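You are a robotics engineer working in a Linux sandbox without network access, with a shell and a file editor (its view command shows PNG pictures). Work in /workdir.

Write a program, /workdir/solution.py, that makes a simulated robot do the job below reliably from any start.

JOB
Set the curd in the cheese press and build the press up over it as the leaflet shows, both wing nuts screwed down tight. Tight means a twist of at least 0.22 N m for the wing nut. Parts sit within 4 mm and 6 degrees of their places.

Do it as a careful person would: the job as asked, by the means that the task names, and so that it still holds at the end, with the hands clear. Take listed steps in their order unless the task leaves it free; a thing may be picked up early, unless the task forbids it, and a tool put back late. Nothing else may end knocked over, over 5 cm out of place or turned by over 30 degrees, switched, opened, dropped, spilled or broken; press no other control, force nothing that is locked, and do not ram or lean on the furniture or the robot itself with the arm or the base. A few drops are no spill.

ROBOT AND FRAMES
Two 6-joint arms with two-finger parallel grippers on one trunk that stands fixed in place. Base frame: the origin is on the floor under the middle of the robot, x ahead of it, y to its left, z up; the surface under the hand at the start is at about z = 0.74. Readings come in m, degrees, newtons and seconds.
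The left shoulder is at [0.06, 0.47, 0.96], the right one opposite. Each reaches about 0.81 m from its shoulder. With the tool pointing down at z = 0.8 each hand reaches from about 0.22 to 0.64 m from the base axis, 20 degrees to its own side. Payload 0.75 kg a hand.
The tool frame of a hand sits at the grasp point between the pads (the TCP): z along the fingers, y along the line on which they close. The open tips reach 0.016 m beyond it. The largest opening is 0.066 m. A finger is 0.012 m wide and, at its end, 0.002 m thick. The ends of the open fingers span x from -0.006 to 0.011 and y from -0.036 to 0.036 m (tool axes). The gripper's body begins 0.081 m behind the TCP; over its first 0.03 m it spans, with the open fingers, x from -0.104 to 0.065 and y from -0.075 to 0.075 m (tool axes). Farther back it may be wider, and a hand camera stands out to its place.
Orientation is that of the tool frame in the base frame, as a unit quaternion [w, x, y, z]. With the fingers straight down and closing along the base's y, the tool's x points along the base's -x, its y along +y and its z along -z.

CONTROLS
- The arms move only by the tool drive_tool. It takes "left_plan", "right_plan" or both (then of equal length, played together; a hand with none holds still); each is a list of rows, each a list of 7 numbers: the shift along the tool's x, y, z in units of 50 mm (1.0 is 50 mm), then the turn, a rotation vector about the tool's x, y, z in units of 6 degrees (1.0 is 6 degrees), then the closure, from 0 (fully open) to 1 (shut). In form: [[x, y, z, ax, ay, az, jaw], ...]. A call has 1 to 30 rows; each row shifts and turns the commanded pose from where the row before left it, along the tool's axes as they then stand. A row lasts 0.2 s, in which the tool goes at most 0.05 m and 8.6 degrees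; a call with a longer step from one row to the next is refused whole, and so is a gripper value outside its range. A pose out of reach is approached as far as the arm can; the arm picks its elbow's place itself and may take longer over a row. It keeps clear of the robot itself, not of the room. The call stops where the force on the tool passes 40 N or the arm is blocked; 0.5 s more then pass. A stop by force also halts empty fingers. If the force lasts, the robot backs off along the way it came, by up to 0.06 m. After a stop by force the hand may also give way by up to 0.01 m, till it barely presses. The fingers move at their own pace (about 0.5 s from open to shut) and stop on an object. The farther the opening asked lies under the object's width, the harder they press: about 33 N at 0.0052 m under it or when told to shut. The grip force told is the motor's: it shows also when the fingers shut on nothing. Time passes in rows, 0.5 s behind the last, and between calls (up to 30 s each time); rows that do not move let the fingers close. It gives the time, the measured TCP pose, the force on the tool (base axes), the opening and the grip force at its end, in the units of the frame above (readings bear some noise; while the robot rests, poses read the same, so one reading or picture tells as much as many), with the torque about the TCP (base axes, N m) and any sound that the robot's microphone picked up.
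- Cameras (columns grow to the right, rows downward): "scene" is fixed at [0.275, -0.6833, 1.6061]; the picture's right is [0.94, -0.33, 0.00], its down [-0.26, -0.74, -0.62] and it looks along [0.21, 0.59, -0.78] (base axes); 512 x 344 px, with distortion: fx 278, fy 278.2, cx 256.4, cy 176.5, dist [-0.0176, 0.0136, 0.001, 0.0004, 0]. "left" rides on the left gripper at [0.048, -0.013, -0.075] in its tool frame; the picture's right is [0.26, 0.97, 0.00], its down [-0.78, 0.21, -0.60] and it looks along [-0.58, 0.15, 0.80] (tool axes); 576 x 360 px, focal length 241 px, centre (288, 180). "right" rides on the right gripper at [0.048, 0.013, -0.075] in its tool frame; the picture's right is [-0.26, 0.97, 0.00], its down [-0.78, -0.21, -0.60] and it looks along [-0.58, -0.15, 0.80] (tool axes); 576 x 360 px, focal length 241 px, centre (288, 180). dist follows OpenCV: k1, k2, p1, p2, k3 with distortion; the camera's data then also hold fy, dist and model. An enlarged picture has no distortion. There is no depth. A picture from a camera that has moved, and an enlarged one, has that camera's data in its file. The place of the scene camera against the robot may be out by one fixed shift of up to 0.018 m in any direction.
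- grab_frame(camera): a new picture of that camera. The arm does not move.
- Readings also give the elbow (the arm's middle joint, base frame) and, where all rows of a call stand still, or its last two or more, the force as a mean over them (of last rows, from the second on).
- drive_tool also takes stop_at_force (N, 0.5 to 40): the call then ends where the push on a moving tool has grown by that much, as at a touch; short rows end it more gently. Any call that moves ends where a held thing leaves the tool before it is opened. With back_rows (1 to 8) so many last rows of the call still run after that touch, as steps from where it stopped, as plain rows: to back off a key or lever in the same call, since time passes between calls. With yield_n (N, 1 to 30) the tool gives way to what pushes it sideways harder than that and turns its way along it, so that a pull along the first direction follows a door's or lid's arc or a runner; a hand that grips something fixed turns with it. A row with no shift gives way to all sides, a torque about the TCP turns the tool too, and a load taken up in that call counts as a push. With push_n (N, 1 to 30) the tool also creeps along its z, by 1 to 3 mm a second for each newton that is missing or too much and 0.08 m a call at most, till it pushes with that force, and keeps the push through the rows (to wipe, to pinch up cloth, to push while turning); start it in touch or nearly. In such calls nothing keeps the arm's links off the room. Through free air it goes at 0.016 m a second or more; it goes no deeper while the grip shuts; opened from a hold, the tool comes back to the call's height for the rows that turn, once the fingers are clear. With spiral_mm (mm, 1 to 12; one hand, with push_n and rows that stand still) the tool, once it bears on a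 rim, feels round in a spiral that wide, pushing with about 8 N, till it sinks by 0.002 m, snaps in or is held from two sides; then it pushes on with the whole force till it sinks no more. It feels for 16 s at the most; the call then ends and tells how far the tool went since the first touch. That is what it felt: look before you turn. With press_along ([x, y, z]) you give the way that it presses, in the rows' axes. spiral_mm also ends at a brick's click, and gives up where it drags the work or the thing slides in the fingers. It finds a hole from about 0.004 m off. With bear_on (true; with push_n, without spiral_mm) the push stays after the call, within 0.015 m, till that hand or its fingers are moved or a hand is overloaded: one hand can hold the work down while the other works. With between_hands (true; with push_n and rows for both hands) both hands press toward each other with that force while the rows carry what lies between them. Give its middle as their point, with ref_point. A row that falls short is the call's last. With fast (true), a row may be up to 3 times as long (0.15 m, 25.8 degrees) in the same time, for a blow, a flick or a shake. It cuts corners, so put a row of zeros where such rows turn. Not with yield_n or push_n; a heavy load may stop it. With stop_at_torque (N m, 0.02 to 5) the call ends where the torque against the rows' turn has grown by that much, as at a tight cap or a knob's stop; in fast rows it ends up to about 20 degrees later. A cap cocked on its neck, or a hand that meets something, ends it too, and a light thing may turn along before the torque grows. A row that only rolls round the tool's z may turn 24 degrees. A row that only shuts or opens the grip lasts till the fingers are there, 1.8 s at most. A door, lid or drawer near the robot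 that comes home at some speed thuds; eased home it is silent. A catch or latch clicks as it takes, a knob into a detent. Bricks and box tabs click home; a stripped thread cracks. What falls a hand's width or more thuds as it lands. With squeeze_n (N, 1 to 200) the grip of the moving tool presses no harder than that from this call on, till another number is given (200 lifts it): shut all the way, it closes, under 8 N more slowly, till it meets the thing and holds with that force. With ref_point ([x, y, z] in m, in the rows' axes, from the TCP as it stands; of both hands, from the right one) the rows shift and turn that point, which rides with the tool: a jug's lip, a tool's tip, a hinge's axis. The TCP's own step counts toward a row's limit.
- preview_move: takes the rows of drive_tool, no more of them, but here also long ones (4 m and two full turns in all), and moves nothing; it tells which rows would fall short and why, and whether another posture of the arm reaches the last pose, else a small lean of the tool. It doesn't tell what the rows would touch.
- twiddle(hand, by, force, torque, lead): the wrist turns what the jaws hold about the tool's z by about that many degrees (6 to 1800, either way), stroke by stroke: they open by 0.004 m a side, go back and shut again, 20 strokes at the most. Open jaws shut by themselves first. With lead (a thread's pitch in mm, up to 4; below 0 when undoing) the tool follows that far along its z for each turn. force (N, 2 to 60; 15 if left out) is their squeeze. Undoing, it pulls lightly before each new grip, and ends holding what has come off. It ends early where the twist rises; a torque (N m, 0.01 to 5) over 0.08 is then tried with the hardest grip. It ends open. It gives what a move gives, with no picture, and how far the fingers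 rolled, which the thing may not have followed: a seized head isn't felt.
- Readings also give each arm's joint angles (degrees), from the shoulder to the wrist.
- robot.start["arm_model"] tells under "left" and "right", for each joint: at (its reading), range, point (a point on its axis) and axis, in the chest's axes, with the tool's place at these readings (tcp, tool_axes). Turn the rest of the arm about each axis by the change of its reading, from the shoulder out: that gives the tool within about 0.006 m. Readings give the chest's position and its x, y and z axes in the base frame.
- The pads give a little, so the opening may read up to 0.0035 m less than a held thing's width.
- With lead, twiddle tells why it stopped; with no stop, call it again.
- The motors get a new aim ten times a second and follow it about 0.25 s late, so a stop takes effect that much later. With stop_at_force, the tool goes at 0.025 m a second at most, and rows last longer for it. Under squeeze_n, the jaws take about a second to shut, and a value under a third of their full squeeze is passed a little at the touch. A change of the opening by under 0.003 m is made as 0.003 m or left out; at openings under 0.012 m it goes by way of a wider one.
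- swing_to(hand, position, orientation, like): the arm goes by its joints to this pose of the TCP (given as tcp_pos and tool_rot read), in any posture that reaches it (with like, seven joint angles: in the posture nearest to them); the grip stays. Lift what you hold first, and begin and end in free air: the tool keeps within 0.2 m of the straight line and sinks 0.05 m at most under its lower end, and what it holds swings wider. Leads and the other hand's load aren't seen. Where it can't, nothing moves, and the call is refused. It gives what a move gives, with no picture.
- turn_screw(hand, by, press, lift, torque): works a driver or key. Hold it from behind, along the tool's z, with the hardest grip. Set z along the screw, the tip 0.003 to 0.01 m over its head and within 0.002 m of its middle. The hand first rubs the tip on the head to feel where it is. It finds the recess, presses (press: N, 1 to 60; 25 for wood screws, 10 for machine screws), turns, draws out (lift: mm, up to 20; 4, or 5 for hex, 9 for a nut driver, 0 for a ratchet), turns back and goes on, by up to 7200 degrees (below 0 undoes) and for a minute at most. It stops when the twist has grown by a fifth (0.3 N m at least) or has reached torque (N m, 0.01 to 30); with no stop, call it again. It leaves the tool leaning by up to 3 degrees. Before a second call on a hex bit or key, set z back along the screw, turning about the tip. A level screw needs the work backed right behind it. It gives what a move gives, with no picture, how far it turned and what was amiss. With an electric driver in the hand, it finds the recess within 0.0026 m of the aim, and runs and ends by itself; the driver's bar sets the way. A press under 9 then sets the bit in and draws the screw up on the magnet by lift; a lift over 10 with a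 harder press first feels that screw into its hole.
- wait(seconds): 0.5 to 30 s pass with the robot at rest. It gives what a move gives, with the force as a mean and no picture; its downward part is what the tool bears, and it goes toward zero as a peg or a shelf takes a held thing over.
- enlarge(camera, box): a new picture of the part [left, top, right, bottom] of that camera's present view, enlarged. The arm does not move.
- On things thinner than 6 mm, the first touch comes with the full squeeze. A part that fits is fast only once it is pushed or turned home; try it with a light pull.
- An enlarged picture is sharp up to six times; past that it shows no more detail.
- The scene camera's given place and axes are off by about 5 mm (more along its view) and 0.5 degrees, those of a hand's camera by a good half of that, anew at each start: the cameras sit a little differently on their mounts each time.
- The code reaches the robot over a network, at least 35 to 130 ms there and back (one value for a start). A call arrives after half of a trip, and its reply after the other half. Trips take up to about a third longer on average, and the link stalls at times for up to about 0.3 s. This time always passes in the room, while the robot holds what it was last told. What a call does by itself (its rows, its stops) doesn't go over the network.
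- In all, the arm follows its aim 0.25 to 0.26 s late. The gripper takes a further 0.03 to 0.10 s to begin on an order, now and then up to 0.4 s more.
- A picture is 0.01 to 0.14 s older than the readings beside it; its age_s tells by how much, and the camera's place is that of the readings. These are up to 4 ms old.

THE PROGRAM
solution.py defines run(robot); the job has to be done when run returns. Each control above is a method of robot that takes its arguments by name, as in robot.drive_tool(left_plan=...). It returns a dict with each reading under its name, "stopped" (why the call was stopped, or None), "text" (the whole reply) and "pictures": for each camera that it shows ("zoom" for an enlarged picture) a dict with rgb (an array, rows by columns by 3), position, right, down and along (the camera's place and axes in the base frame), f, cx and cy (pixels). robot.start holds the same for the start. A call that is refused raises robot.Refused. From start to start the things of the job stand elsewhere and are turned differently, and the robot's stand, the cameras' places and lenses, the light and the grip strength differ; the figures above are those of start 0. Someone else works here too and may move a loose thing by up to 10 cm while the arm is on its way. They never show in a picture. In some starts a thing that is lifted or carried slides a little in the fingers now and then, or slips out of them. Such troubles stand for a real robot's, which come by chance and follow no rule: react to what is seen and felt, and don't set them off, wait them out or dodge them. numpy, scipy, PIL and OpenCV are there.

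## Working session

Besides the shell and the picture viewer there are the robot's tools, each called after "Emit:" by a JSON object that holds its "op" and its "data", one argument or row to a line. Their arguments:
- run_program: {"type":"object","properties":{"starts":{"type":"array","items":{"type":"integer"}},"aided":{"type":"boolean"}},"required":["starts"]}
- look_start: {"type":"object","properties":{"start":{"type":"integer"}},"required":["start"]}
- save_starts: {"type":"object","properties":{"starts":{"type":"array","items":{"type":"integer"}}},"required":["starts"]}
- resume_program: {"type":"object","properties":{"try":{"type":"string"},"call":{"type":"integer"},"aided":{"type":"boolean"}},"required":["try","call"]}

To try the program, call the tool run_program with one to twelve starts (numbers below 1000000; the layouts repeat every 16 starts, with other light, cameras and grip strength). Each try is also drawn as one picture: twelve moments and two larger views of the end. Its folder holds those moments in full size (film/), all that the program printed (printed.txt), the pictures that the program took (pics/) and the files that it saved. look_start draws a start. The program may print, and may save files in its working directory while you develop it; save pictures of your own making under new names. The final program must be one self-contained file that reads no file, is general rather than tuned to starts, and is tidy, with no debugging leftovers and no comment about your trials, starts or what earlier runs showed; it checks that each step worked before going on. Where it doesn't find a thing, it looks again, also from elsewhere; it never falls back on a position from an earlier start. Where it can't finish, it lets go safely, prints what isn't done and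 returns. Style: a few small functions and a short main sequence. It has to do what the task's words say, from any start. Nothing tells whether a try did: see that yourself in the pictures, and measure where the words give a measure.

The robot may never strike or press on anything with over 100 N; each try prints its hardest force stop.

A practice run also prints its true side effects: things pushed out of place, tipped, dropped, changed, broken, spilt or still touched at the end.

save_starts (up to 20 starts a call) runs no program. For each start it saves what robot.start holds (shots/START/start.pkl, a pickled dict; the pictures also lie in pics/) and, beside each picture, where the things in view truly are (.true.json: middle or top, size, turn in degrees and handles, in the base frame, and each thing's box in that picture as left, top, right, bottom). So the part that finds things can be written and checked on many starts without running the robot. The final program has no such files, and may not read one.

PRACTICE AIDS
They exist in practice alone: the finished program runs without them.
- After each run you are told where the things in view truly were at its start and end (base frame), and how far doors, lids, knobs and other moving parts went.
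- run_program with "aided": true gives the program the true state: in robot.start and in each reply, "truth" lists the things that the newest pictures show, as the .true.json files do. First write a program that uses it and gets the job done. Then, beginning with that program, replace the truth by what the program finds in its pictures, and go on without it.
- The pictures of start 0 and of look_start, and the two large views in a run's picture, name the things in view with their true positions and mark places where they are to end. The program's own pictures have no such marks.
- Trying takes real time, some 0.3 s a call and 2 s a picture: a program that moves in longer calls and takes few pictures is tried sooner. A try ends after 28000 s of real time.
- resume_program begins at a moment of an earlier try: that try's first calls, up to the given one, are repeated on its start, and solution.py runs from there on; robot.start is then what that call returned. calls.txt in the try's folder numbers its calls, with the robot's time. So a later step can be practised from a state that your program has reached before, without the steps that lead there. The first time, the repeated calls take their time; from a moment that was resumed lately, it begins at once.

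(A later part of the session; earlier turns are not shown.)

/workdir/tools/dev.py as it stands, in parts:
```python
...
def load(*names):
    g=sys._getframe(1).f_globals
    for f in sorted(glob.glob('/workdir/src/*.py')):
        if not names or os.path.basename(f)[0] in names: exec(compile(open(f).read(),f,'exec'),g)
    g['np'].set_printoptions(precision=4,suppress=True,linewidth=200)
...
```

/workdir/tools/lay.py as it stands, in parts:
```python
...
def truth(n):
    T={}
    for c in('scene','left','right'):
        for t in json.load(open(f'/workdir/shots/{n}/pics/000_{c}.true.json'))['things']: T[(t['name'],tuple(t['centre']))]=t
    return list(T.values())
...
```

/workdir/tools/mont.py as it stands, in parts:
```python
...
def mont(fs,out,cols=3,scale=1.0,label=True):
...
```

```bash
cd /workdir; cat src/g_plan.py; cat tools/build.py tools/dev.py tools/x2.py tools/lay.py
```

```text
# ---------------------------------------------------------------- the scene, and ways through it

FURNITURE = [([box((-400, 175), (-700, 700), (0, 835)), *(Tube(85, 835, 1000, at=(60, y)) for y in (-470, 470))], np.eye(4))]


class Thing:
    """A part, or something that is only in the way."""

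    def __init__(self, kind, pose):
        self.kind, self.pose, self.solids, self.fitted = kind, pose, SHAPES[kind], False


def arm_balls(arm, angles, opening, load=None):
    """Middles and radii of balls that fill the forearm, the hand and its load (kind, pose in the tool frame)."""
    balls = hand_balls(arm.side, opening)
    if load:
        points = apply(load[1], outer_points(load[0]))
        balls = np.r_[balls, np.c_[points, np.zeros(len(points))]]
    poses = links(arm.side, angles)
    forearm = poses[2][:, None, :3, 3] - np.linspace(0, FOREARM, 7)[:, None] * poses[2][:, None, :3, 2]
    hand = balls[:, :3] @ np.swapaxes(poses[5][:, :3, :3], 1, 2) + poses[5][:, None, :3, 3]
    return np.concatenate([hand, forearm], 1), np.r_[balls[:, 3], [45 * MM] * 7]


@functools.cache
def outer_points(kind):
    """Points on a part's edges, about a centimetre apart."""
    points = np.concatenate([points for solid in SHAPES[kind] for points, _ in solid.edges(X, 5 * MM)])
    return points[np.unique((points / (10 * MM)).round(), axis=0, return_index=True)[1]]


def gaps(middles, radii, things):
    """For each set of balls, the least distance to the things and to the robot's stand (0.05 m at most)."""
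    gap = np.full(middles.shape[:-1], 0.05)
    for solids, pose in FURNITURE + [(thing.solids, thing.pose) for thing in things]:
        local = apply(inverse(pose), middles)
        low, high = bounds(solids)
        near = ((local > low - 0.09) & (local < high + 0.09)).all(-1)
        for solid in solids:
            gap[near] = np.minimum(gap[near], solid.distance(local[near]) - np.broadcast_to(radii, gap.shape)[near])
    return gap.min(-1)


def strain(angles):
    """How awkward postures are: 0 for easy ones, infinite for those that will not do."""
    _, shoulder, elbow, roll, pitch, spin = np.moveaxis(angles, -1, 0)
    room = np.stack([shoulder + 60, 76 - shoulder, elbow - 14, 155 - elbow, 110 - abs(roll), pitch - 18, 122 - pitch,
                     168 - abs(spin)], -1)
    return np.where(room.min(-1) > 0, (np.maximum(1 - room / 15, 0) ** 2).sum(-1) + (abs(roll) + abs(spin) / 3) / 300, np.inf)


def route(arm, goal, things):
    """Corners (joint angles) of a clear way to the goal, or None."""
    load = arm.load and (arm.load[0].kind, arm.load[1])
    things = [thing for thing in things if not (arm.load and thing is arm.load[0])]

    def room(angles):
        middles, radii = arm_balls(arm, angles, arm.opening, load)
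        return np.minimum(gaps(middles, radii, things), (middles[..., 2] - radii).min(-1) - TABLE)

    def clear(start, end):
        path = in_steps(arm.side, [start, end], 0.012)
        away = length(links(arm.side, path)[-1][:, None, :3, 3] - ends[:, :3, 3])
        return (room(path) > np.minimum((room_at_ends - 3 * MM + 0.15 * away).min(1), 0.025)).all()

    ends = links(arm.side, np.array([arm.angles, goal]))[-1]
    room_at_ends, chance = room(np.array([arm.angles, goal])), np.random.default_rng(0)
    shifts = [*np.outer(np.arange(0.04, 0.33, 0.04), Z), *chance.uniform((-0.15, -0.15, 0), (0.1, 0.15, 0.35), (40, 3))]
    stops = angles_for(arm.side, np.array([shift(*by) @ end for end in ends for by in shifts]))
    stops[:, 2] = np.maximum(stops[:, 2], 16)
    stops = np.r_[[arm.angles, goal], stops[np.isfinite(strain(stops)) & (room(stops) > 0.025)]]
    costs, checked = length((stops[:, None] - stops) * [1, 1, 0.7, 0.3, 0.3, 0.1]) + 5, set()
    while True:
        before, way = csgraph.dijkstra(costs, indices=0, return_predecessors=True)[1], [1]
        while way[0] > 0:
            way.insert(0, before[way[0]])
        if way[0] < 0:
            return None
        blocked = next((leg for leg in zip(way, way[1:]) if leg not in checked and not clear(*stops[list(leg)])), None)
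        if blocked is None:
            return stops[way[1:]]
        checked.update(itertools.takewhile(lambda leg: leg != blocked, zip(way, way[1:])))
        costs[blocked] = np.inf


# ---------------------------------------------------------------- grips

def grip_at(point, depth, lean):
    """The tool's pose in a part's frame: shut along the part's y on a point (mm) that lies depth behind the tips."""
    return shift(*np.array(point) * MM) @ turn(Y, 180 + lean) @ shift(-3.7 * MM, 0, (depth - 16) * MM)


def leaning(points, depth, most):
    return [(grip_at(point, depth, lean), (lean / 45) ** 2 + abs(point[0]) / 100)
            for point in points for lean in range(-most, most + 1, 10)]


# For each kind: its grips with their drawbacks, its width between the fingers and the opening to come with (mm).
GRIPS = {"dish": (leaning([(0, 68.2, 16)], 8, 50), 3.7, 20),
         "hoop": (leaning([(0, 47, 65)], 9, 50), 4, 22),
         "follower": (leaning([(0, 0, 22)], 6, 40), 20, 36),
         "block": (leaning([(0, 0, 35)], 9, 60), 43, 60),
         "bar": (leaning([(x, 0, 10.5)  for x in (-40, -20, 0, 20, 40)], 6, 50), 34, 50),
         "spring": (leaning([(0, 0, 28)], 7, 70), 18, 32),
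         "washer": (leaning([(0, 0, 1.5)], 4, 50), 26, 38),
         "nut": (leaning([(0, 0, 15.5)], 4.5, 90), 41, 54)}


def look_alikes(kind, pose):
    """The poses in which a part fills the same space."""
    spins = [turn(Z, angle) for angle in range(0, 360, 180 if kind in ("bar", "nut") else 15)]
    flips = [np.eye(4)] + [shift(0, 0, 40 * MM) @ turn(X, 180)] * (kind == "spring")
    return np.array([pose @ flip @ spin for flip in flips for spin in spins])


def holding_costs(arm, kind, pose, rises, things, grips):
    """For each grip: how awkward it is to hold a part with it at the pose and the rises above, and the tool's pose."""
    tools = look_alikes(kind, pose) @ np.array([grip for grip, _ in grips])[:, None]
    angles = angles_for(arm.side, np.array([shift(0, 0, rise) @ tools for rise in rises]))
    costs = strain(angles).max(0) + np.where((np.ptp(angles, axis=0).max(-1) < 70) & (abs(tools[..., 2, 1]) < 0.4), 0, np.inf)
    fit = np.isfinite(costs)
    if fit.any():
        middles, radii = arm_balls(arm, angles[:, fit].reshape(-1, 6), GRIPS[kind][2] * MM)
        gap = gaps(middles, radii, things).reshape(len(rises), -1).min(0)
        above = (middles[..., 2] - radii).min(-1)[:fit.sum()] - TABLE
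        costs[fit] += np.where((gap > 0.5 * MM) & (above > 0), 2 * np.exp(-abs(gap) / (5 * MM)), np.inf) + 5 * tools[fit][:, 2, 1] ** 2
    return costs.min(1), tools[np.arange(len(grips)), costs.argmin(1)]
import glob,sys
src=''.join(open(f).read() for f in sorted(glob.glob('/workdir/src/*.py')) if len(sys.argv)<2 or not f.endswith('z_main.py'))
for f in sys.argv[1:]: src+='\n\n'+open(f).read()
open('/workdir/solution.py','w').write(src); compile(src,'solution.py','exec'); print(len(src.splitlines()),'lines')
import sys,pickle,json,glob,time
sys.path.insert(0,'/workdir/tools')
from mont import mont
import os
def load(*names):
    g=sys._getframe(1).f_globals
    for f in sorted(glob.glob('/workdir/src/*.py')):
        if not names or os.path.basename(f)[0] in names: exec(compile(open(f).read(),f,'exec'),g)
    g['np'].set_printoptions(precision=4,suppress=True,linewidth=200)
import numpy as np, cv2
def campose(pic):
    T=np.eye(4); M=np.array([pic['right'],pic['down'],pic['along']]).T; U,_,V=np.linalg.svd(M); T[:3,:3]=U@V; T[:3,3]=pic['position']; return T
def draw(view,items,scale=1,crop=None):
    im=np.clip(view.colours,0,255).astype(np.uint8).copy()
    if scale!=1: im=cv2.resize(im,None,fx=scale,fy=scale,interpolation=cv2.INTER_CUBIC)
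    for k,(solids,pose) in enumerate(items):
        _,px,_=view.outline(solids,pose,4/scale)
        for u in (px+0.5)*scale-0.5:
            x,y=int(round(u[0])),int(round(u[1]))
            if 0<=y<im.shape[0] and 0<=x<im.shape[1]: im[y,x]=[(0,255,0),(0,255,255),(255,0,255),(255,255,0)][k%4]
    return im
import pickle
LOG=[]
def look_pose(side,eye,target,roll,row=120):
    M=camera_mount(side); ray=M[:3,:3]@unit(np.array([0,(row-180)/FOCAL,1]))
    R0=turn(Z,roll)@turn(Y,180); R=np.eye(4); R[:3,:3]=Rotation.align_vectors([unit(target-eye)],[R0[:3,:3]@ray])[0].as_matrix()
    return shift(*eye)@R@R0@shift(*-place_of(M))
def snap(a,tag,points=None,**k):
    r=a.robot.grab_frame(camera=a.side) if points is None else None
    if points is not None:
        old=a.robot.enlarge; got=[]
        class P:
            def enlarge(s,**kk): got.append(old(**kk)); return got[-1]
        rb=a.robot; a.robot=P(); a.view(points); a.robot=rb; r=got[0]
    LOG.append(dict(side=a.side,tag=tag,pic=r['pictures'].get('zoom') or r['pictures'][a.side],readings=a.readings,op=a.opening,truth=r.get('truth'),**k))
def run(robot):
    rng=np.random.default_rng(1)
    A={s:Arm(robot,s) for s in('left','right')}; sg={'left':1,'right':-1}
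    b=[t for t in robot.start['truth'] if t['name']=='press base'][0]
    B=shift(*b['centre'][:2],TABLE)@turn(Z,b['yaw']); c=apply(B,[0,0,.05])
    park={s:angles_for(s,shift(.3,.4*sg[s],1.08)@turn(Y,180)) for s in A}
    for s,a in A.items():
        a.follow([angles_for(s,shift(0,.02*sg[s],max(0,1.04-a.pose[2,3]))@a.pose),park[s]])
    for s,a in A.items():
        for op in(.066,.04,.018):
            a.grip(op); snap(a,'fingers',apply(a.pose,np.concatenate([f.corners for f in fingers(op)])[[0,1,2,3,8,9,10,11]]*[2,1.3,-.5]).tolist()+[apply(a.pose,[0,0,.03])])
            snap(a,'fingersw')
        a.grip(.066); n=0
        while n<10:
            eye=c+np.array([rng.uniform(-.25,.15),rng.uniform(-.3,.3),rng.uniform(0.25,.45)])
            T=look_pose(s,eye,c,rng.uniform(-80,80)-50*sg[s]); q=angles_for(s,T)
            if T[2,3]<1.02 or q[2]<20 or not 25<q[4]<118 or abs(q[3])>70 or abs(q[5])>150 or T[2,2]>-0.6: continue
            n+=1; a.follow([q,q])
            snap(a,'base',apply(B,list(itertools.product((-.145,.145),(-.1,.1),(0,)))+[(-.096,0,.24),(.096,0,.24)]),B=B)
        a.follow([park[s]])
    # the right hand seen by the left
    r,l=A['right'],A['left']
    for yaw,op in((0,.066),(90,.066),(90,.018),(180,.018)):
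        r.follow([angles_for('right',shift(.3,-.08,1.05)@turn(Z,yaw-20 if yaw==180 else yaw)@turn(Y,180))]); r.grip(op)
        T=look_pose('left',np.array([.3,.27,1.2]),np.array([.3,-.08,1.16]),-90,170); l.follow([angles_for('left',T)]*2)
        snap(l,'hand',apply(r.pose,list(itertools.product((-.1,.1),(-.1,.1),(.03,-.24)))),other=r.readings,oop=r.opening)
    l.follow([park['left']])
    # push the plate's edge sideways with shut fingers
    r.grip(0); 
    u=B[:3,1]*np.sign(B[0,1]); e=B[:3,0]*-np.sign(B[1,0]); P=place_of(B)-u*.11+e*.1
    T=shift(*P[:2],.765)@turn(Z,b['yaw']+(0 if B[1,0]>0 else 180))@turn(Y,180)
    r.follow([angles_for('right',shift(0,0,.28)@T)]); r.glide([shift(0,0,.28)@T,T]); snap(r,'push')
    for k in range(6):
        r.glide([shift(*u*.012*k)@T,shift(*u*.012*(k+1))@T]); snap(r,'push')
        print(k,(place_of(r.pose)-place_of(T))@u,r.force,[(t['centre'],t['yaw']) for t in LOG[-1]['truth'] if t['name']=='press base'])
    r.glide([shift(*u*.072)@T,T,shift(0,0,.28)@T])
    pickle.dump(LOG,open('log.pkl','wb'))
from dev import *
load('a')
def truth(n):
    T={}
    for c in('scene','left','right'):
        for t in json.load(open(f'/workdir/shots/{n}/pics/000_{c}.true.json'))['things']: T[(t['name'],tuple(t['centre']))]=t
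    return list(T.values())
if __name__=='__main__':
  ims=[]
  for n in range(16):
    im=np.full((300,480,3),255,np.uint8); P=lambda p:(int(240-p[1]*400),int(360-p[0]*400))
    for y in(.47,-.47): cv2.circle(im,P((.06,y)),int(.55*400),(180,220,180),1)
    for t in truth(n):
        T=shift(*t['centre'])@turn(Z,t['yaw']); a,b=np.array(t['size'][:2])/2; k=t['name'].split()[-1]
        col={'base':(150,0,0),'nut':(0,0,255),'spring':(255,0,255),'washer':(200,150,0),'board':(120,120,120),'leaflet':(0,160,0)}.get(k,(0,0,0))
        if k in('dish','hoop','follower','block','spring','washer'): cv2.circle(im,P(t['centre']),int(a*400),col,1)
        else: cv2.polylines(im,[np.array([P(apply(T,[x*a,y*b,0])) for x,y in((-1,-1),(1,-1),(1,1),(-1,1))])],True,col,1)
        if k=='base':
            for x in(-.096,.096): cv2.circle(im,P(apply(T,[x,0,0])),2,col,-1)
        if t['tilt'] not in(0,90) or (k=='nut' and t['centre'][2]>.75): print(n,t['name'],t['centre'],t['tilt'],t['foot_top_z'])
    cv2.line(im,P((.2,.6)),P((.2,-.6)),(0,0,0)); cv2.putText(im,str(n),(5,30),0,.8,(0,0,0),2); ims.append(im)
  mont(ims,'/workdir/pics/m.png',4,label=False)
```

```bash
cd /workdir/tools; python3 lay.py; cat t3.py; python3 - <<'E'
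from lay import *
for t in truth(3): print(t)
E
```

```text
1 wing nut [0.381, -0.299, 0.756] 90 [0.748, 0.765]
2 wing nut [0.366, -0.396, 0.747] 123 [0.735, 0.76]
5 wing nut [0.512, -0.189, 0.756] 90 [0.748, 0.765]
8 wing nut [0.482, -0.274, 0.756] 90 [0.748, 0.765]
9 wing nut [0.383, -0.396, 0.756] 90 [0.748, 0.765]
13 coil spring [0.445, -0.331, 0.757] 62 [0.737, 0.776]
15 wing nut [0.476, -0.315, 0.756] 90 [0.748, 0.765]
from dev import *
load('a','b','c','d','e','f')
np.set_printoptions(precision=2)
class Fake:
    def __init__(s,n): s.start=pickle.load(open(f'/workdir/shots/{n%16}/start.pkl','rb'))
for n in (6,15):
    L=pickle.load(open(f'/workdir/runs/012_start{n}/log.pkl','rb'))
    A={s:Arm(Fake(n),s) for s in('left','right')}; ims=[]
    def view(e):
        a=A[e['side']]; a.readings=e['readings']; a.opening=e['op']
        return a,View(e['pic'],a.camera(a.readings,a.flaws),[(fingers(a.opening)+knuckles(a.opening),a.pose,1.5*MM)])
    t0=time.time()
    for e in L:
        if e['tag'] in('fingers',):
            a,v=view(e); s,T,K=sight_fingers(v,a.pose,a.opening); note_sighting(a,v,T,K,False)
            print(e['side'],e['tag'],a.opening,round(s,2),step_between(np.eye(4),inverse(a.pose)@T)*[1e3,1e3,1e3,1,1,1]); ims.append(draw(v,[(fingers(a.opening),T)]))
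    B=[e['B'] for e in L if e['tag']=='base'][0]; B0=B
    B,m=calibrate(list(A.values()),B); print(m,time.time()-t0)
    k=0
    for e in L:
        if e['tag']=='base':
            a,v=view(e); s,T,K=sight_base(v,B0,5); note_sighting(a,v,T,K,True); print(round(s,2),end=' ')
    print(time.time()-t0)
    B,m=calibrate(list(A.values()),B); print(m,step_between(B0,B)*[1e3,1e3,1e3,1,1,1],time.time()-t0)
    for a in A.values():
        print(a.flaws*np.r_[np.ones(10),1e3,1e3,1e3,1,1,1])
        print(np.array([step_between(seen,bel@inverse(a.camera(rd,a.flaws))@B)*[1e3,1e3,1e3,1,1,1] for ob,rd,bel,seen,w in a.sightings if ob]).std(0))
    pickle.dump({s:a.flaws for s,a in A.items()},open(f'/workdir/pics/flaws{n}.pkl','wb'))
mont(ims,'/workdir/pics/m.png',3)
{'name': 'press base', 'centre': [0.393, 0.031, 0.857], 'size': [0.26, 0.17, 0.233], 'yaw': -93.0, 'tilt': 0, 'foot_top_z': [0.74, 0.973], 'box': [413, 0, 576, 57]}
{'name': 'whey dish', 'centre': [0.28, 0.263, 0.752], 'size': [0.14, 0.14, 0.024], 'yaw': -91.0, 'tilt': 0, 'foot_top_z': [0.74, 0.764]}
{'name': 'curd hoop', 'centre': [0.58, 0.236, 0.777], 'size': [0.098, 0.098, 0.075], 'yaw': 161.0, 'tilt': 0, 'foot_top_z': [0.74, 0.815]}
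{'name': 'round follower', 'centre': [0.522, 0.427, 0.756], 'size': [0.089, 0.089, 0.032], 'yaw': 103.0, 'tilt': 0, 'foot_top_z': [0.74, 0.772]}
{'name': 'pusher block', 'centre': [0.325, 0.443, 0.762], 'size': [0.044, 0.042, 0.045], 'yaw': 125.0, 'tilt': 0, 'foot_top_z': [0.74, 0.785]}
{'name': 'cross bar', 'centre': [0.269, -0.268, 0.749], 'size': [0.236, 0.034, 0.018], 'yaw': -86.0, 'tilt': 0, 'foot_top_z': [0.74, 0.758]}
{'name': 'coil spring', 'centre': [0.579, -0.141, 0.76], 'size': [0.018, 0.018, 0.04], 'yaw': -81.0, 'tilt': 0, 'foot_top_z': [0.74, 0.78]}
{'name': 'coil spring', 'centre': [0.232, 0.04, 0.76], 'size': [0.018, 0.018, 0.04], 'yaw': 133.0, 'tilt': 0, 'foot_top_z': [0.74, 0.78]}
{'name': 'cross bar', 'centre': [0.351, -0.269, 0.749], 'size': [0.236, 0.034, 0.018], 'yaw': -96.0, 'tilt': 0, 'foot_top_z': [0.74, 0.758], 'box': [128, 0, 290, 44]}
{'name': 'brass washer', 'centre': [0.487, -0.249, 0.757], 'size': [0.026, 0.026, 0.003], 'yaw': -90.0, 'tilt': 0, 'foot_top_z': [0.756, 0.759], 'box': [291, 99, 311, 119]}
{'name': 'brass washer', 'centre': [0.487, -0.304, 0.757], 'size': [0.026, 0.026, 0.003], 'yaw': -90.0, 'tilt': 0, 'foot_top_z': [0.756, 0.759], 'box': [253, 113, 272, 131]}
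{'name': 'wing nut', 'centre': [0.529, -0.194, 0.748], 'size': [0.041, 0.017, 0.021], 'yaw': 144.0, 'tilt': 90, 'foot_top_z': [0.74, 0.757], 'box': [337, 108, 360, 136]}
{'name': 'wing nut', 'centre': [0.568, -0.353, 0.748], 'size': [0.041, 0.017, 0.021], 'yaw': 42.0, 'tilt': 90, 'foot_top_z': [0.74, 0.757], 'box': [242, 163, 266, 180]}
{'name': 'press parts board', 'centre': [0.463, -0.228, 0.751], 'size': [0.22, 0.1, 0.022], 'yaw': -90.0, 'tilt': 0, 'foot_top_z': [0.74, 0.762], 'box': [215, 3, 401, 140]}
{'name': 'leaflet', 'centre': [0.73, -0.301, 0.873], 'size': [0.42, 0.193, 0.265], 'yaw': -88.0, 'tilt': 0, 'foot_top_z': [0.74, 1.005], 'box': [198, 166, 476, 360]}
```

View /workdir/pics/m.png

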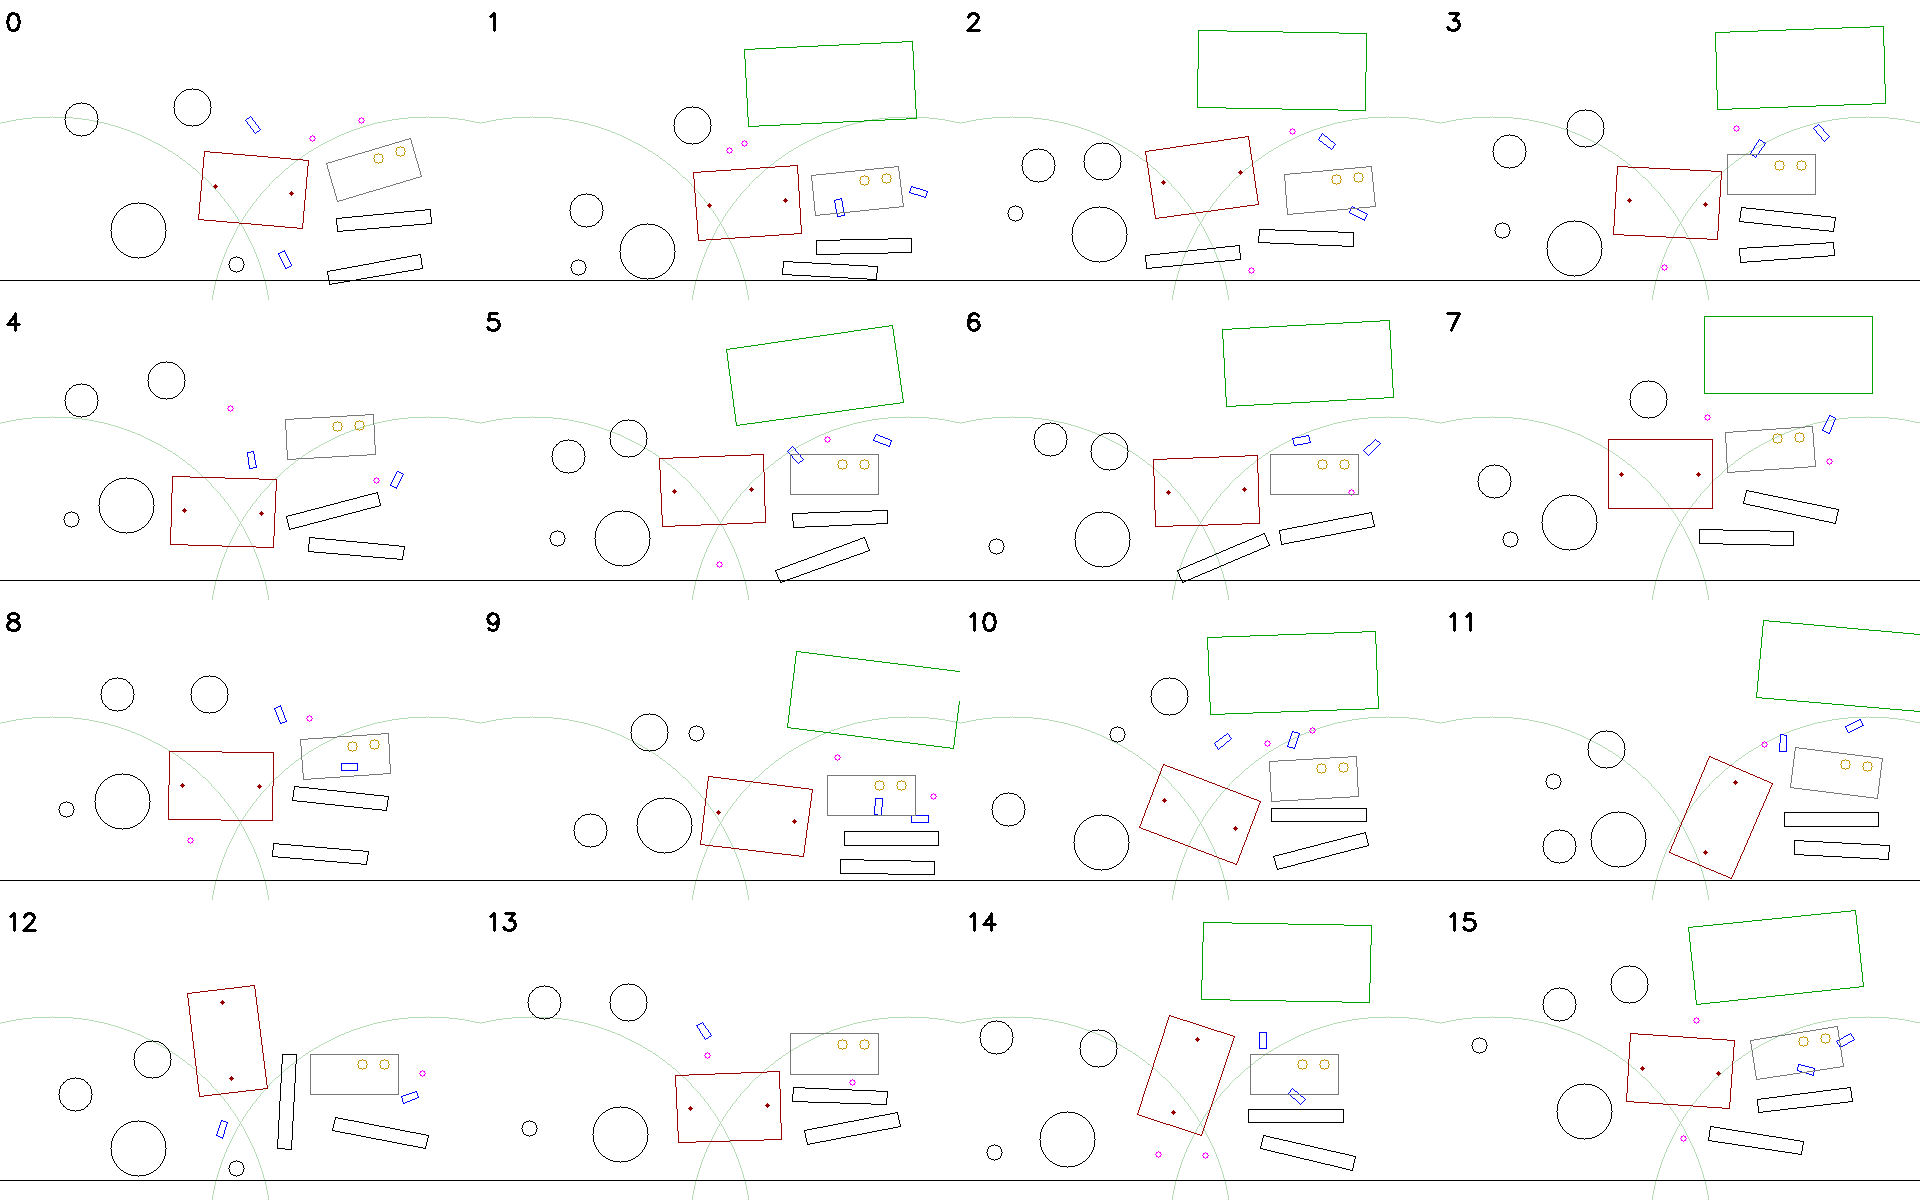

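View /workdir/start0/pics/000_scene.png

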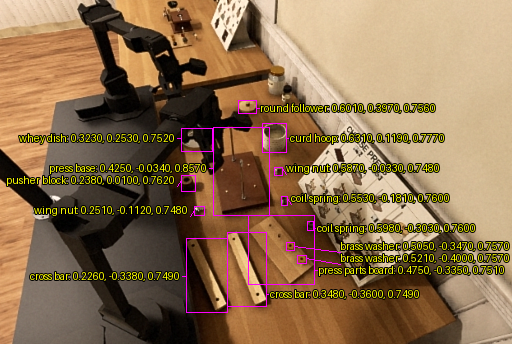

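```bash
cd /workdir/tools; cat t5.py mont.py gfit.py; python3 - <<'E'
from dev import *
L=pickle.load(open('/workdir/runs/008_start3/log.pkl','rb'))
for i,e in enumerate(L): print(i,e.keys() if i==0 else '',e['thing']['name'] if isinstance(e.get('thing'),dict) else e.get('thing'))
E
```

```text
from dev import *
from lay import truth
load('a','b','c')
for n in range(16):
    T=truth(n); b=[t for t in T if 'board' in t['name']][0]; B=shift(*b['centre'])@turn(Z,b['yaw'])
    print(n,b['yaw'],[apply(inverse(B),t['centre'])[:2].round(3) for t in T if 'washer' in t['name']],[(t['centre'],t['yaw'],t['size']) for t in T if 'leaf' in t['name']],[(t['name'],t['centre']) for t in T if 'jar' in t['name']])
L=pickle.load(open('/workdir/runs/008_start3/log.pkl','rb'))
from gfit import joint_fit
def board(x1=-85,x2=-30,y=25,r=3,h=22,H=8,s=8,y2=25): return [box((-110,110),(-50,50),(0,H)),*(Tube(r,H,h,at=(x,y),rims=(1,)) for x in (x1,x2)),*(Tube(13,16,19,4.3,at=(x,y2)) for x in (20,75))]
import inspect
p={k:v.default for k,v in inspect.signature(board).parameters.items()}; obs=[]
for i in (33,35):
    e=L[i]; t=e['thing']; v=View(e['pic'],campose(e['pic'])); S=board(); r=[]
    for a in (-4,0,4):
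      for dz in (-.012,0,.012):
        for s,T in slide(S,shift(*t['centre'][:2],.74+dz)@turn(Z,t['yaw']+a),v,60,2):
            T,_=refine(S,T,[v],[.01]*3+[4]*3); r.append((match(S,T,[v])[0],T))
    s,T=best(r)[0]; print(s); obs.append([v,T,T])
p=joint_fit(board,p,['x1','x2','y','r','y2'],obs,np.array([.01]*3+[3]*3),reaches=(12,10,8,6,5,4,3,3,2,2),psd=6)
mont([draw(v,[(board(**p),T)],1.5) for v,T,_ in obs]+[L[19]['pic']['rgb'],L[23]['pic']['rgb']],'/workdir/pics/m.png',2)
import sys,glob
from PIL import Image, ImageDraw
def mont(fs,out,cols=3,scale=1.0,label=True):
    ims=[Image.open(f).convert('RGB') if isinstance(f,str) else Image.fromarray(f) for f in fs]
    w=int(max(i.width for i in ims)*scale); h=int(max(i.height for i in ims)*scale)
    rows=(len(ims)+cols-1)//cols
    W=Image.new('RGB',(w*min(cols,len(ims)),h*rows))
    for i,(im,f) in enumerate(zip(ims,fs)):
        if scale!=1: im=im.resize((int(im.width*scale),int(im.height*scale)),Image.LANCZOS)
        if label: ImageDraw.Draw(im).text((3,3),f.split('/')[-1] if isinstance(f,str) else str(i),fill=(0,255,255))
        W.paste(im,((i%cols)*w,(i//cols)*h))
    W.save(out)
if __name__=='__main__':
    cols=int(sys.argv[1]); scale=float(sys.argv[2])
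    mont(sys.argv[3:],'/workdir/pics/m.png',cols,scale)
from dev import *
load('a','b')
def joint_fit(make,par,free,obs,spread,reaches=(4,3,2,2,1.5,1.5),psd=2.0,verbose=True):
    """obs: list of [view,pose,prior]. Fits shape params (mm) and poses."""
    par=dict(par); par0=dict(par); nf=len(free)
    for reach in reaches:
        S=make(**par); H=np.eye(nf)/psd**2; g=np.array([(par0[k]-par[k])/psd**2 for k in free]); keep=[]
        for o in obs:
            v,T,T0=o; eye=apply(inverse(T),v.eye); sp=3*length(eye)/v.focal
            pts,px,n=v.outline(S,T,3)
            if len(pts)<5: keep.append(None); continue
            gaps,clear=v.find_edges(px,n,reach)
            J=v.slopes(pts,n,place_of(T)); G=np.zeros((len(pts),nf))
            allp=lambda S_:[np.concatenate([e[0] for e in s.edges(eye,sp)]) for s in S_]
            a0=allp(S); P0=np.concatenate(a0); idx=spatial.cKDTree(apply(T,P0)).query(pts)[1]
            for j,k in enumerate(free):
                for h in (1e-4,-1e-4):
                    a1=allp(make(**{**par,k:par[k]+h}))
                    if all(len(x)==len(y) for x,y in zip(a0,a1)): break
                G[:,j]=((v.project(apply(T,np.concatenate(a1)[idx]))-px)*n).sum(1)/h
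            w=clear**2/(1+(gaps/(0.4*reach))**2)**2/1.5**2
            St=np.diag(1/np.square(spread)); A=J.T*w@J+St; b=J.T*w@gaps+St@step_between(T,T0); Cc=J.T*w@G
            Ai=np.linalg.inv(A); H+=G.T*w@G-Cc.T@Ai@Cc; g+=G.T*w@gaps-Cc.T@Ai@b; keep.append((Ai,b,Cc))
        d=np.linalg.solve(H,g)
        for k,x in zip(free,d): par[k]+=x
        for o,kk in zip(obs,keep):
            if kk: o[1]=nudged(o[1],kk[0]@(kk[1]-kk[2]@d))
    sd=np.sqrt(np.diag(np.linalg.inv(H)))
    if verbose: print({k:'%.2f+-%.2f'%(par[k],s) for k,s in zip(free,sd)})
    return par
0 dict_keys(['side', 'pic', 'p', 'R', 'q', 'op', 'tag', 'box', 'truth']) None
1  cross bar
2  None
3  cross bar
4  None
5  coil spring
6  None
7  coil spring
8  None
9  coil spring
10  None
11  coil spring
12  None
13  cross bar
14  None
15  cross bar
16  None
17  brass washer
18  None
19  brass washer
20  None
21  brass washer
22  None
23  brass washer
24  None
25  wing nut
26  None
27  wing nut
28  None
29  wing nut
30  None
31  wing nut
32  None
33  press parts board
34  None
35  press parts board
36  None
37  rod
38  None
39  rod
40  None
41  foot
42  None
43  foot
44  None
45  whey dish
46  None
47  whey dish
48  None
49  curd hoop
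50  None
51  curd hoop
52  None
53  round follower
54  None
55  round follower
56  None
57  pusher block
58  None
59  pusher block
```

```bash
cd /workdir/tools; python3 - <<'E'
from dev import *
L=pickle.load(open('/workdir/runs/008_start3/log.pkl','rb'))
mont([L[i]['pic']['rgb'] for i in (33,35,19,23,25,27,29,31,5,7,37,39)],'/workdir/pics/m.png',4,0.8)
print(L[33]['pic']['rgb'].shape)
E
```

```text
(360, 576, 3)
```

View /workdir/pics/m.png

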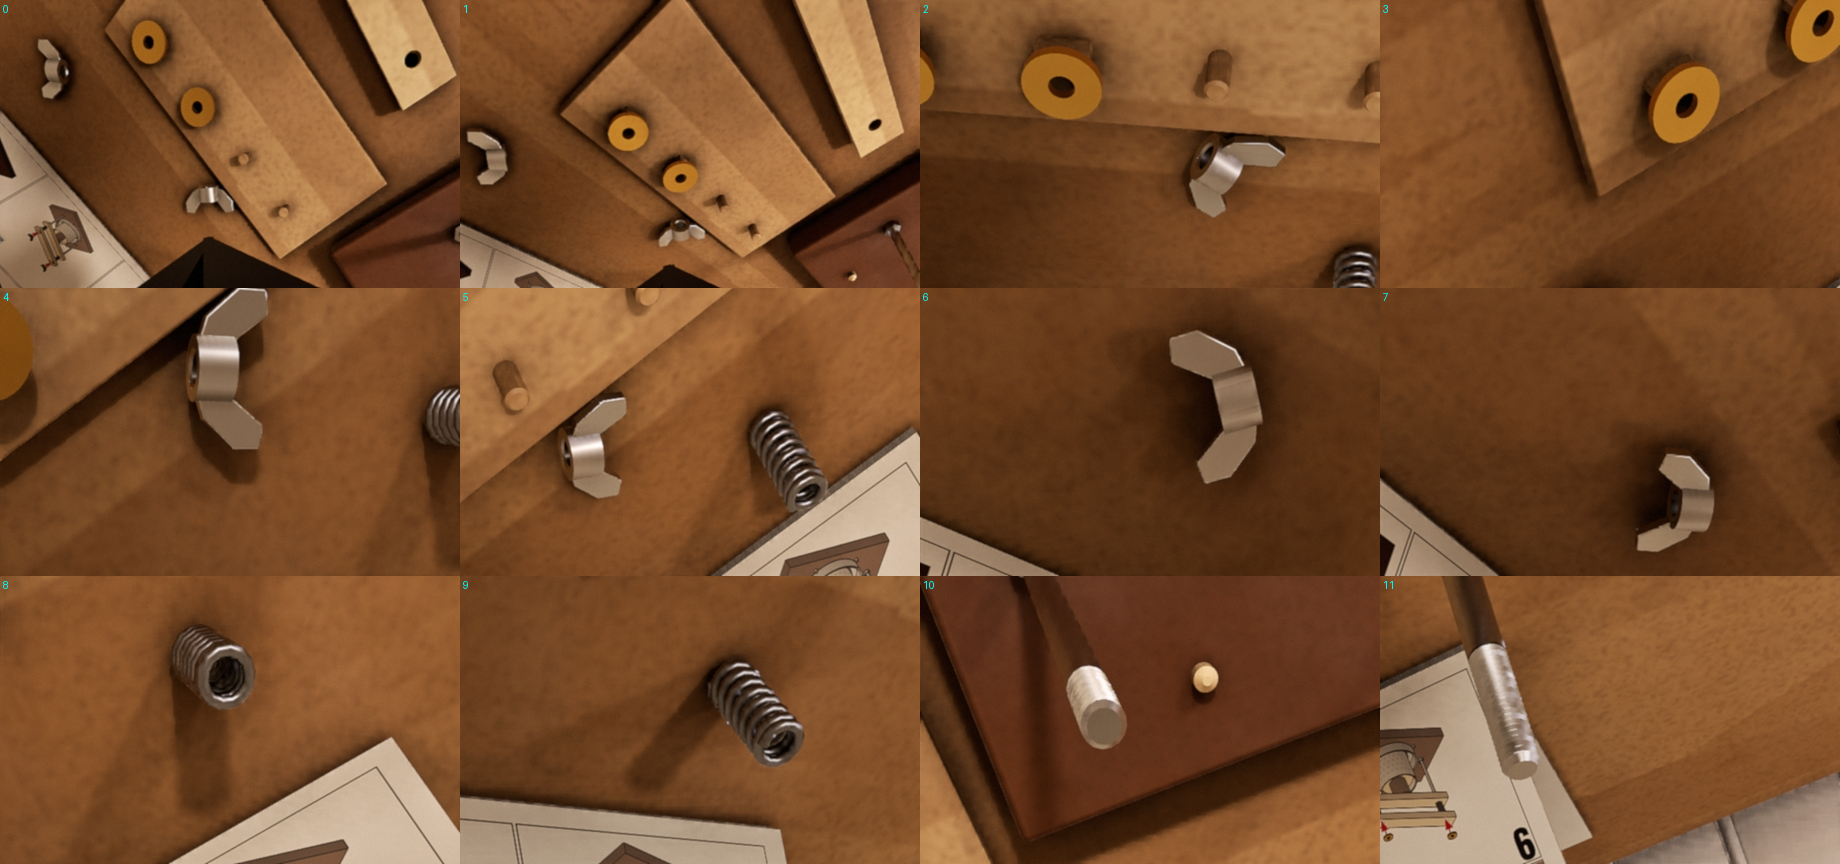

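```bash
cd /workdir/tools; sed -i 's/x1=-85,x2=-30,y=25/x1=-80,x2=-30,y=21/; s/reaches=(12,10,8,6,5,4,3,3,2,2)/reaches=(6,5,4,3,3,2,2)/' t5.py; python3 t5.py | tail -20 | cut -c1-220
```

```text
0 -73.0 [array([0.02 , 0.025]), array([0.076, 0.025])] [] []
1 -84.0 [array([0.02 , 0.025]), array([0.075, 0.024])] [([0.69, -0.277, 0.873], -87.0, [0.42, 0.193, 0.265])] []
2 -85.0 [array([0.02 , 0.025]), array([0.076, 0.026])] [([0.723, -0.205, 0.873], -91.0, [0.42, 0.193, 0.265])] []
3 -90.0 [array([0.021, 0.024]), array([0.076, 0.024])] [([0.73, -0.301, 0.873], -88.0, [0.42, 0.193, 0.265])] []
4 -87.0 [array([0.019, 0.025]), array([0.074, 0.025])] [] []
5 -90.0 [array([0.02 , 0.025]), array([0.075, 0.025])] [([0.711, -0.237, 0.873], -82.0, [0.42, 0.193, 0.265])] []
6 -90.0 [array([0.02 , 0.025]), array([0.075, 0.025])] [([0.741, -0.27, 0.873], -87.0, [0.42, 0.193, 0.265])] []
7 -86.0 [array([0.02 , 0.025]), array([0.075, 0.025])] [([0.762, -0.272, 0.873], -90.0, [0.42, 0.193, 0.265])] []
8 -86.0 [array([0.02 , 0.025]), array([0.075, 0.025])] [] []
9 -90.0 [array([0.02 , 0.025]), array([0.075, 0.025])] [([0.651, -0.388, 0.873], -97.0, [0.42, 0.193, 0.265])] []
10 -87.0 [array([0.02 , 0.025]), array([0.075, 0.025])] [([0.718, -0.232, 0.873], -88.0, [0.42, 0.193, 0.265])] []
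11 -97.0 [array([0.02 , 0.025]), array([0.075, 0.025])] [([0.735, -0.409, 0.873], -95.0, [0.42, 0.193, 0.265])] []
12 -90.0 [array([0.02 , 0.025]), array([0.075, 0.025])] [] []
13 -90.0 [array([0.02 , 0.025]), array([0.075, 0.025])] [] []
14 -90.0 [array([0.02 , 0.025]), array([0.075, 0.025])] [([0.743, -0.216, 0.873], -91.0, [0.42, 0.193, 0.265])] []
15 -81.0 [array([0.02 , 0.025]), array([0.076, 0.025])] [([0.757, -0.24, 0.873], -84.0, [0.42, 0.193, 0.265])] []
0.8598506327348954
0.8022872072562008
{'x1': '-79.95+-0.40', 'x2': '-30.15+-0.41', 'y': '20.14+-0.32', 'r': '3.56+-0.17', 'y2': '25.47+-0.23'}
```

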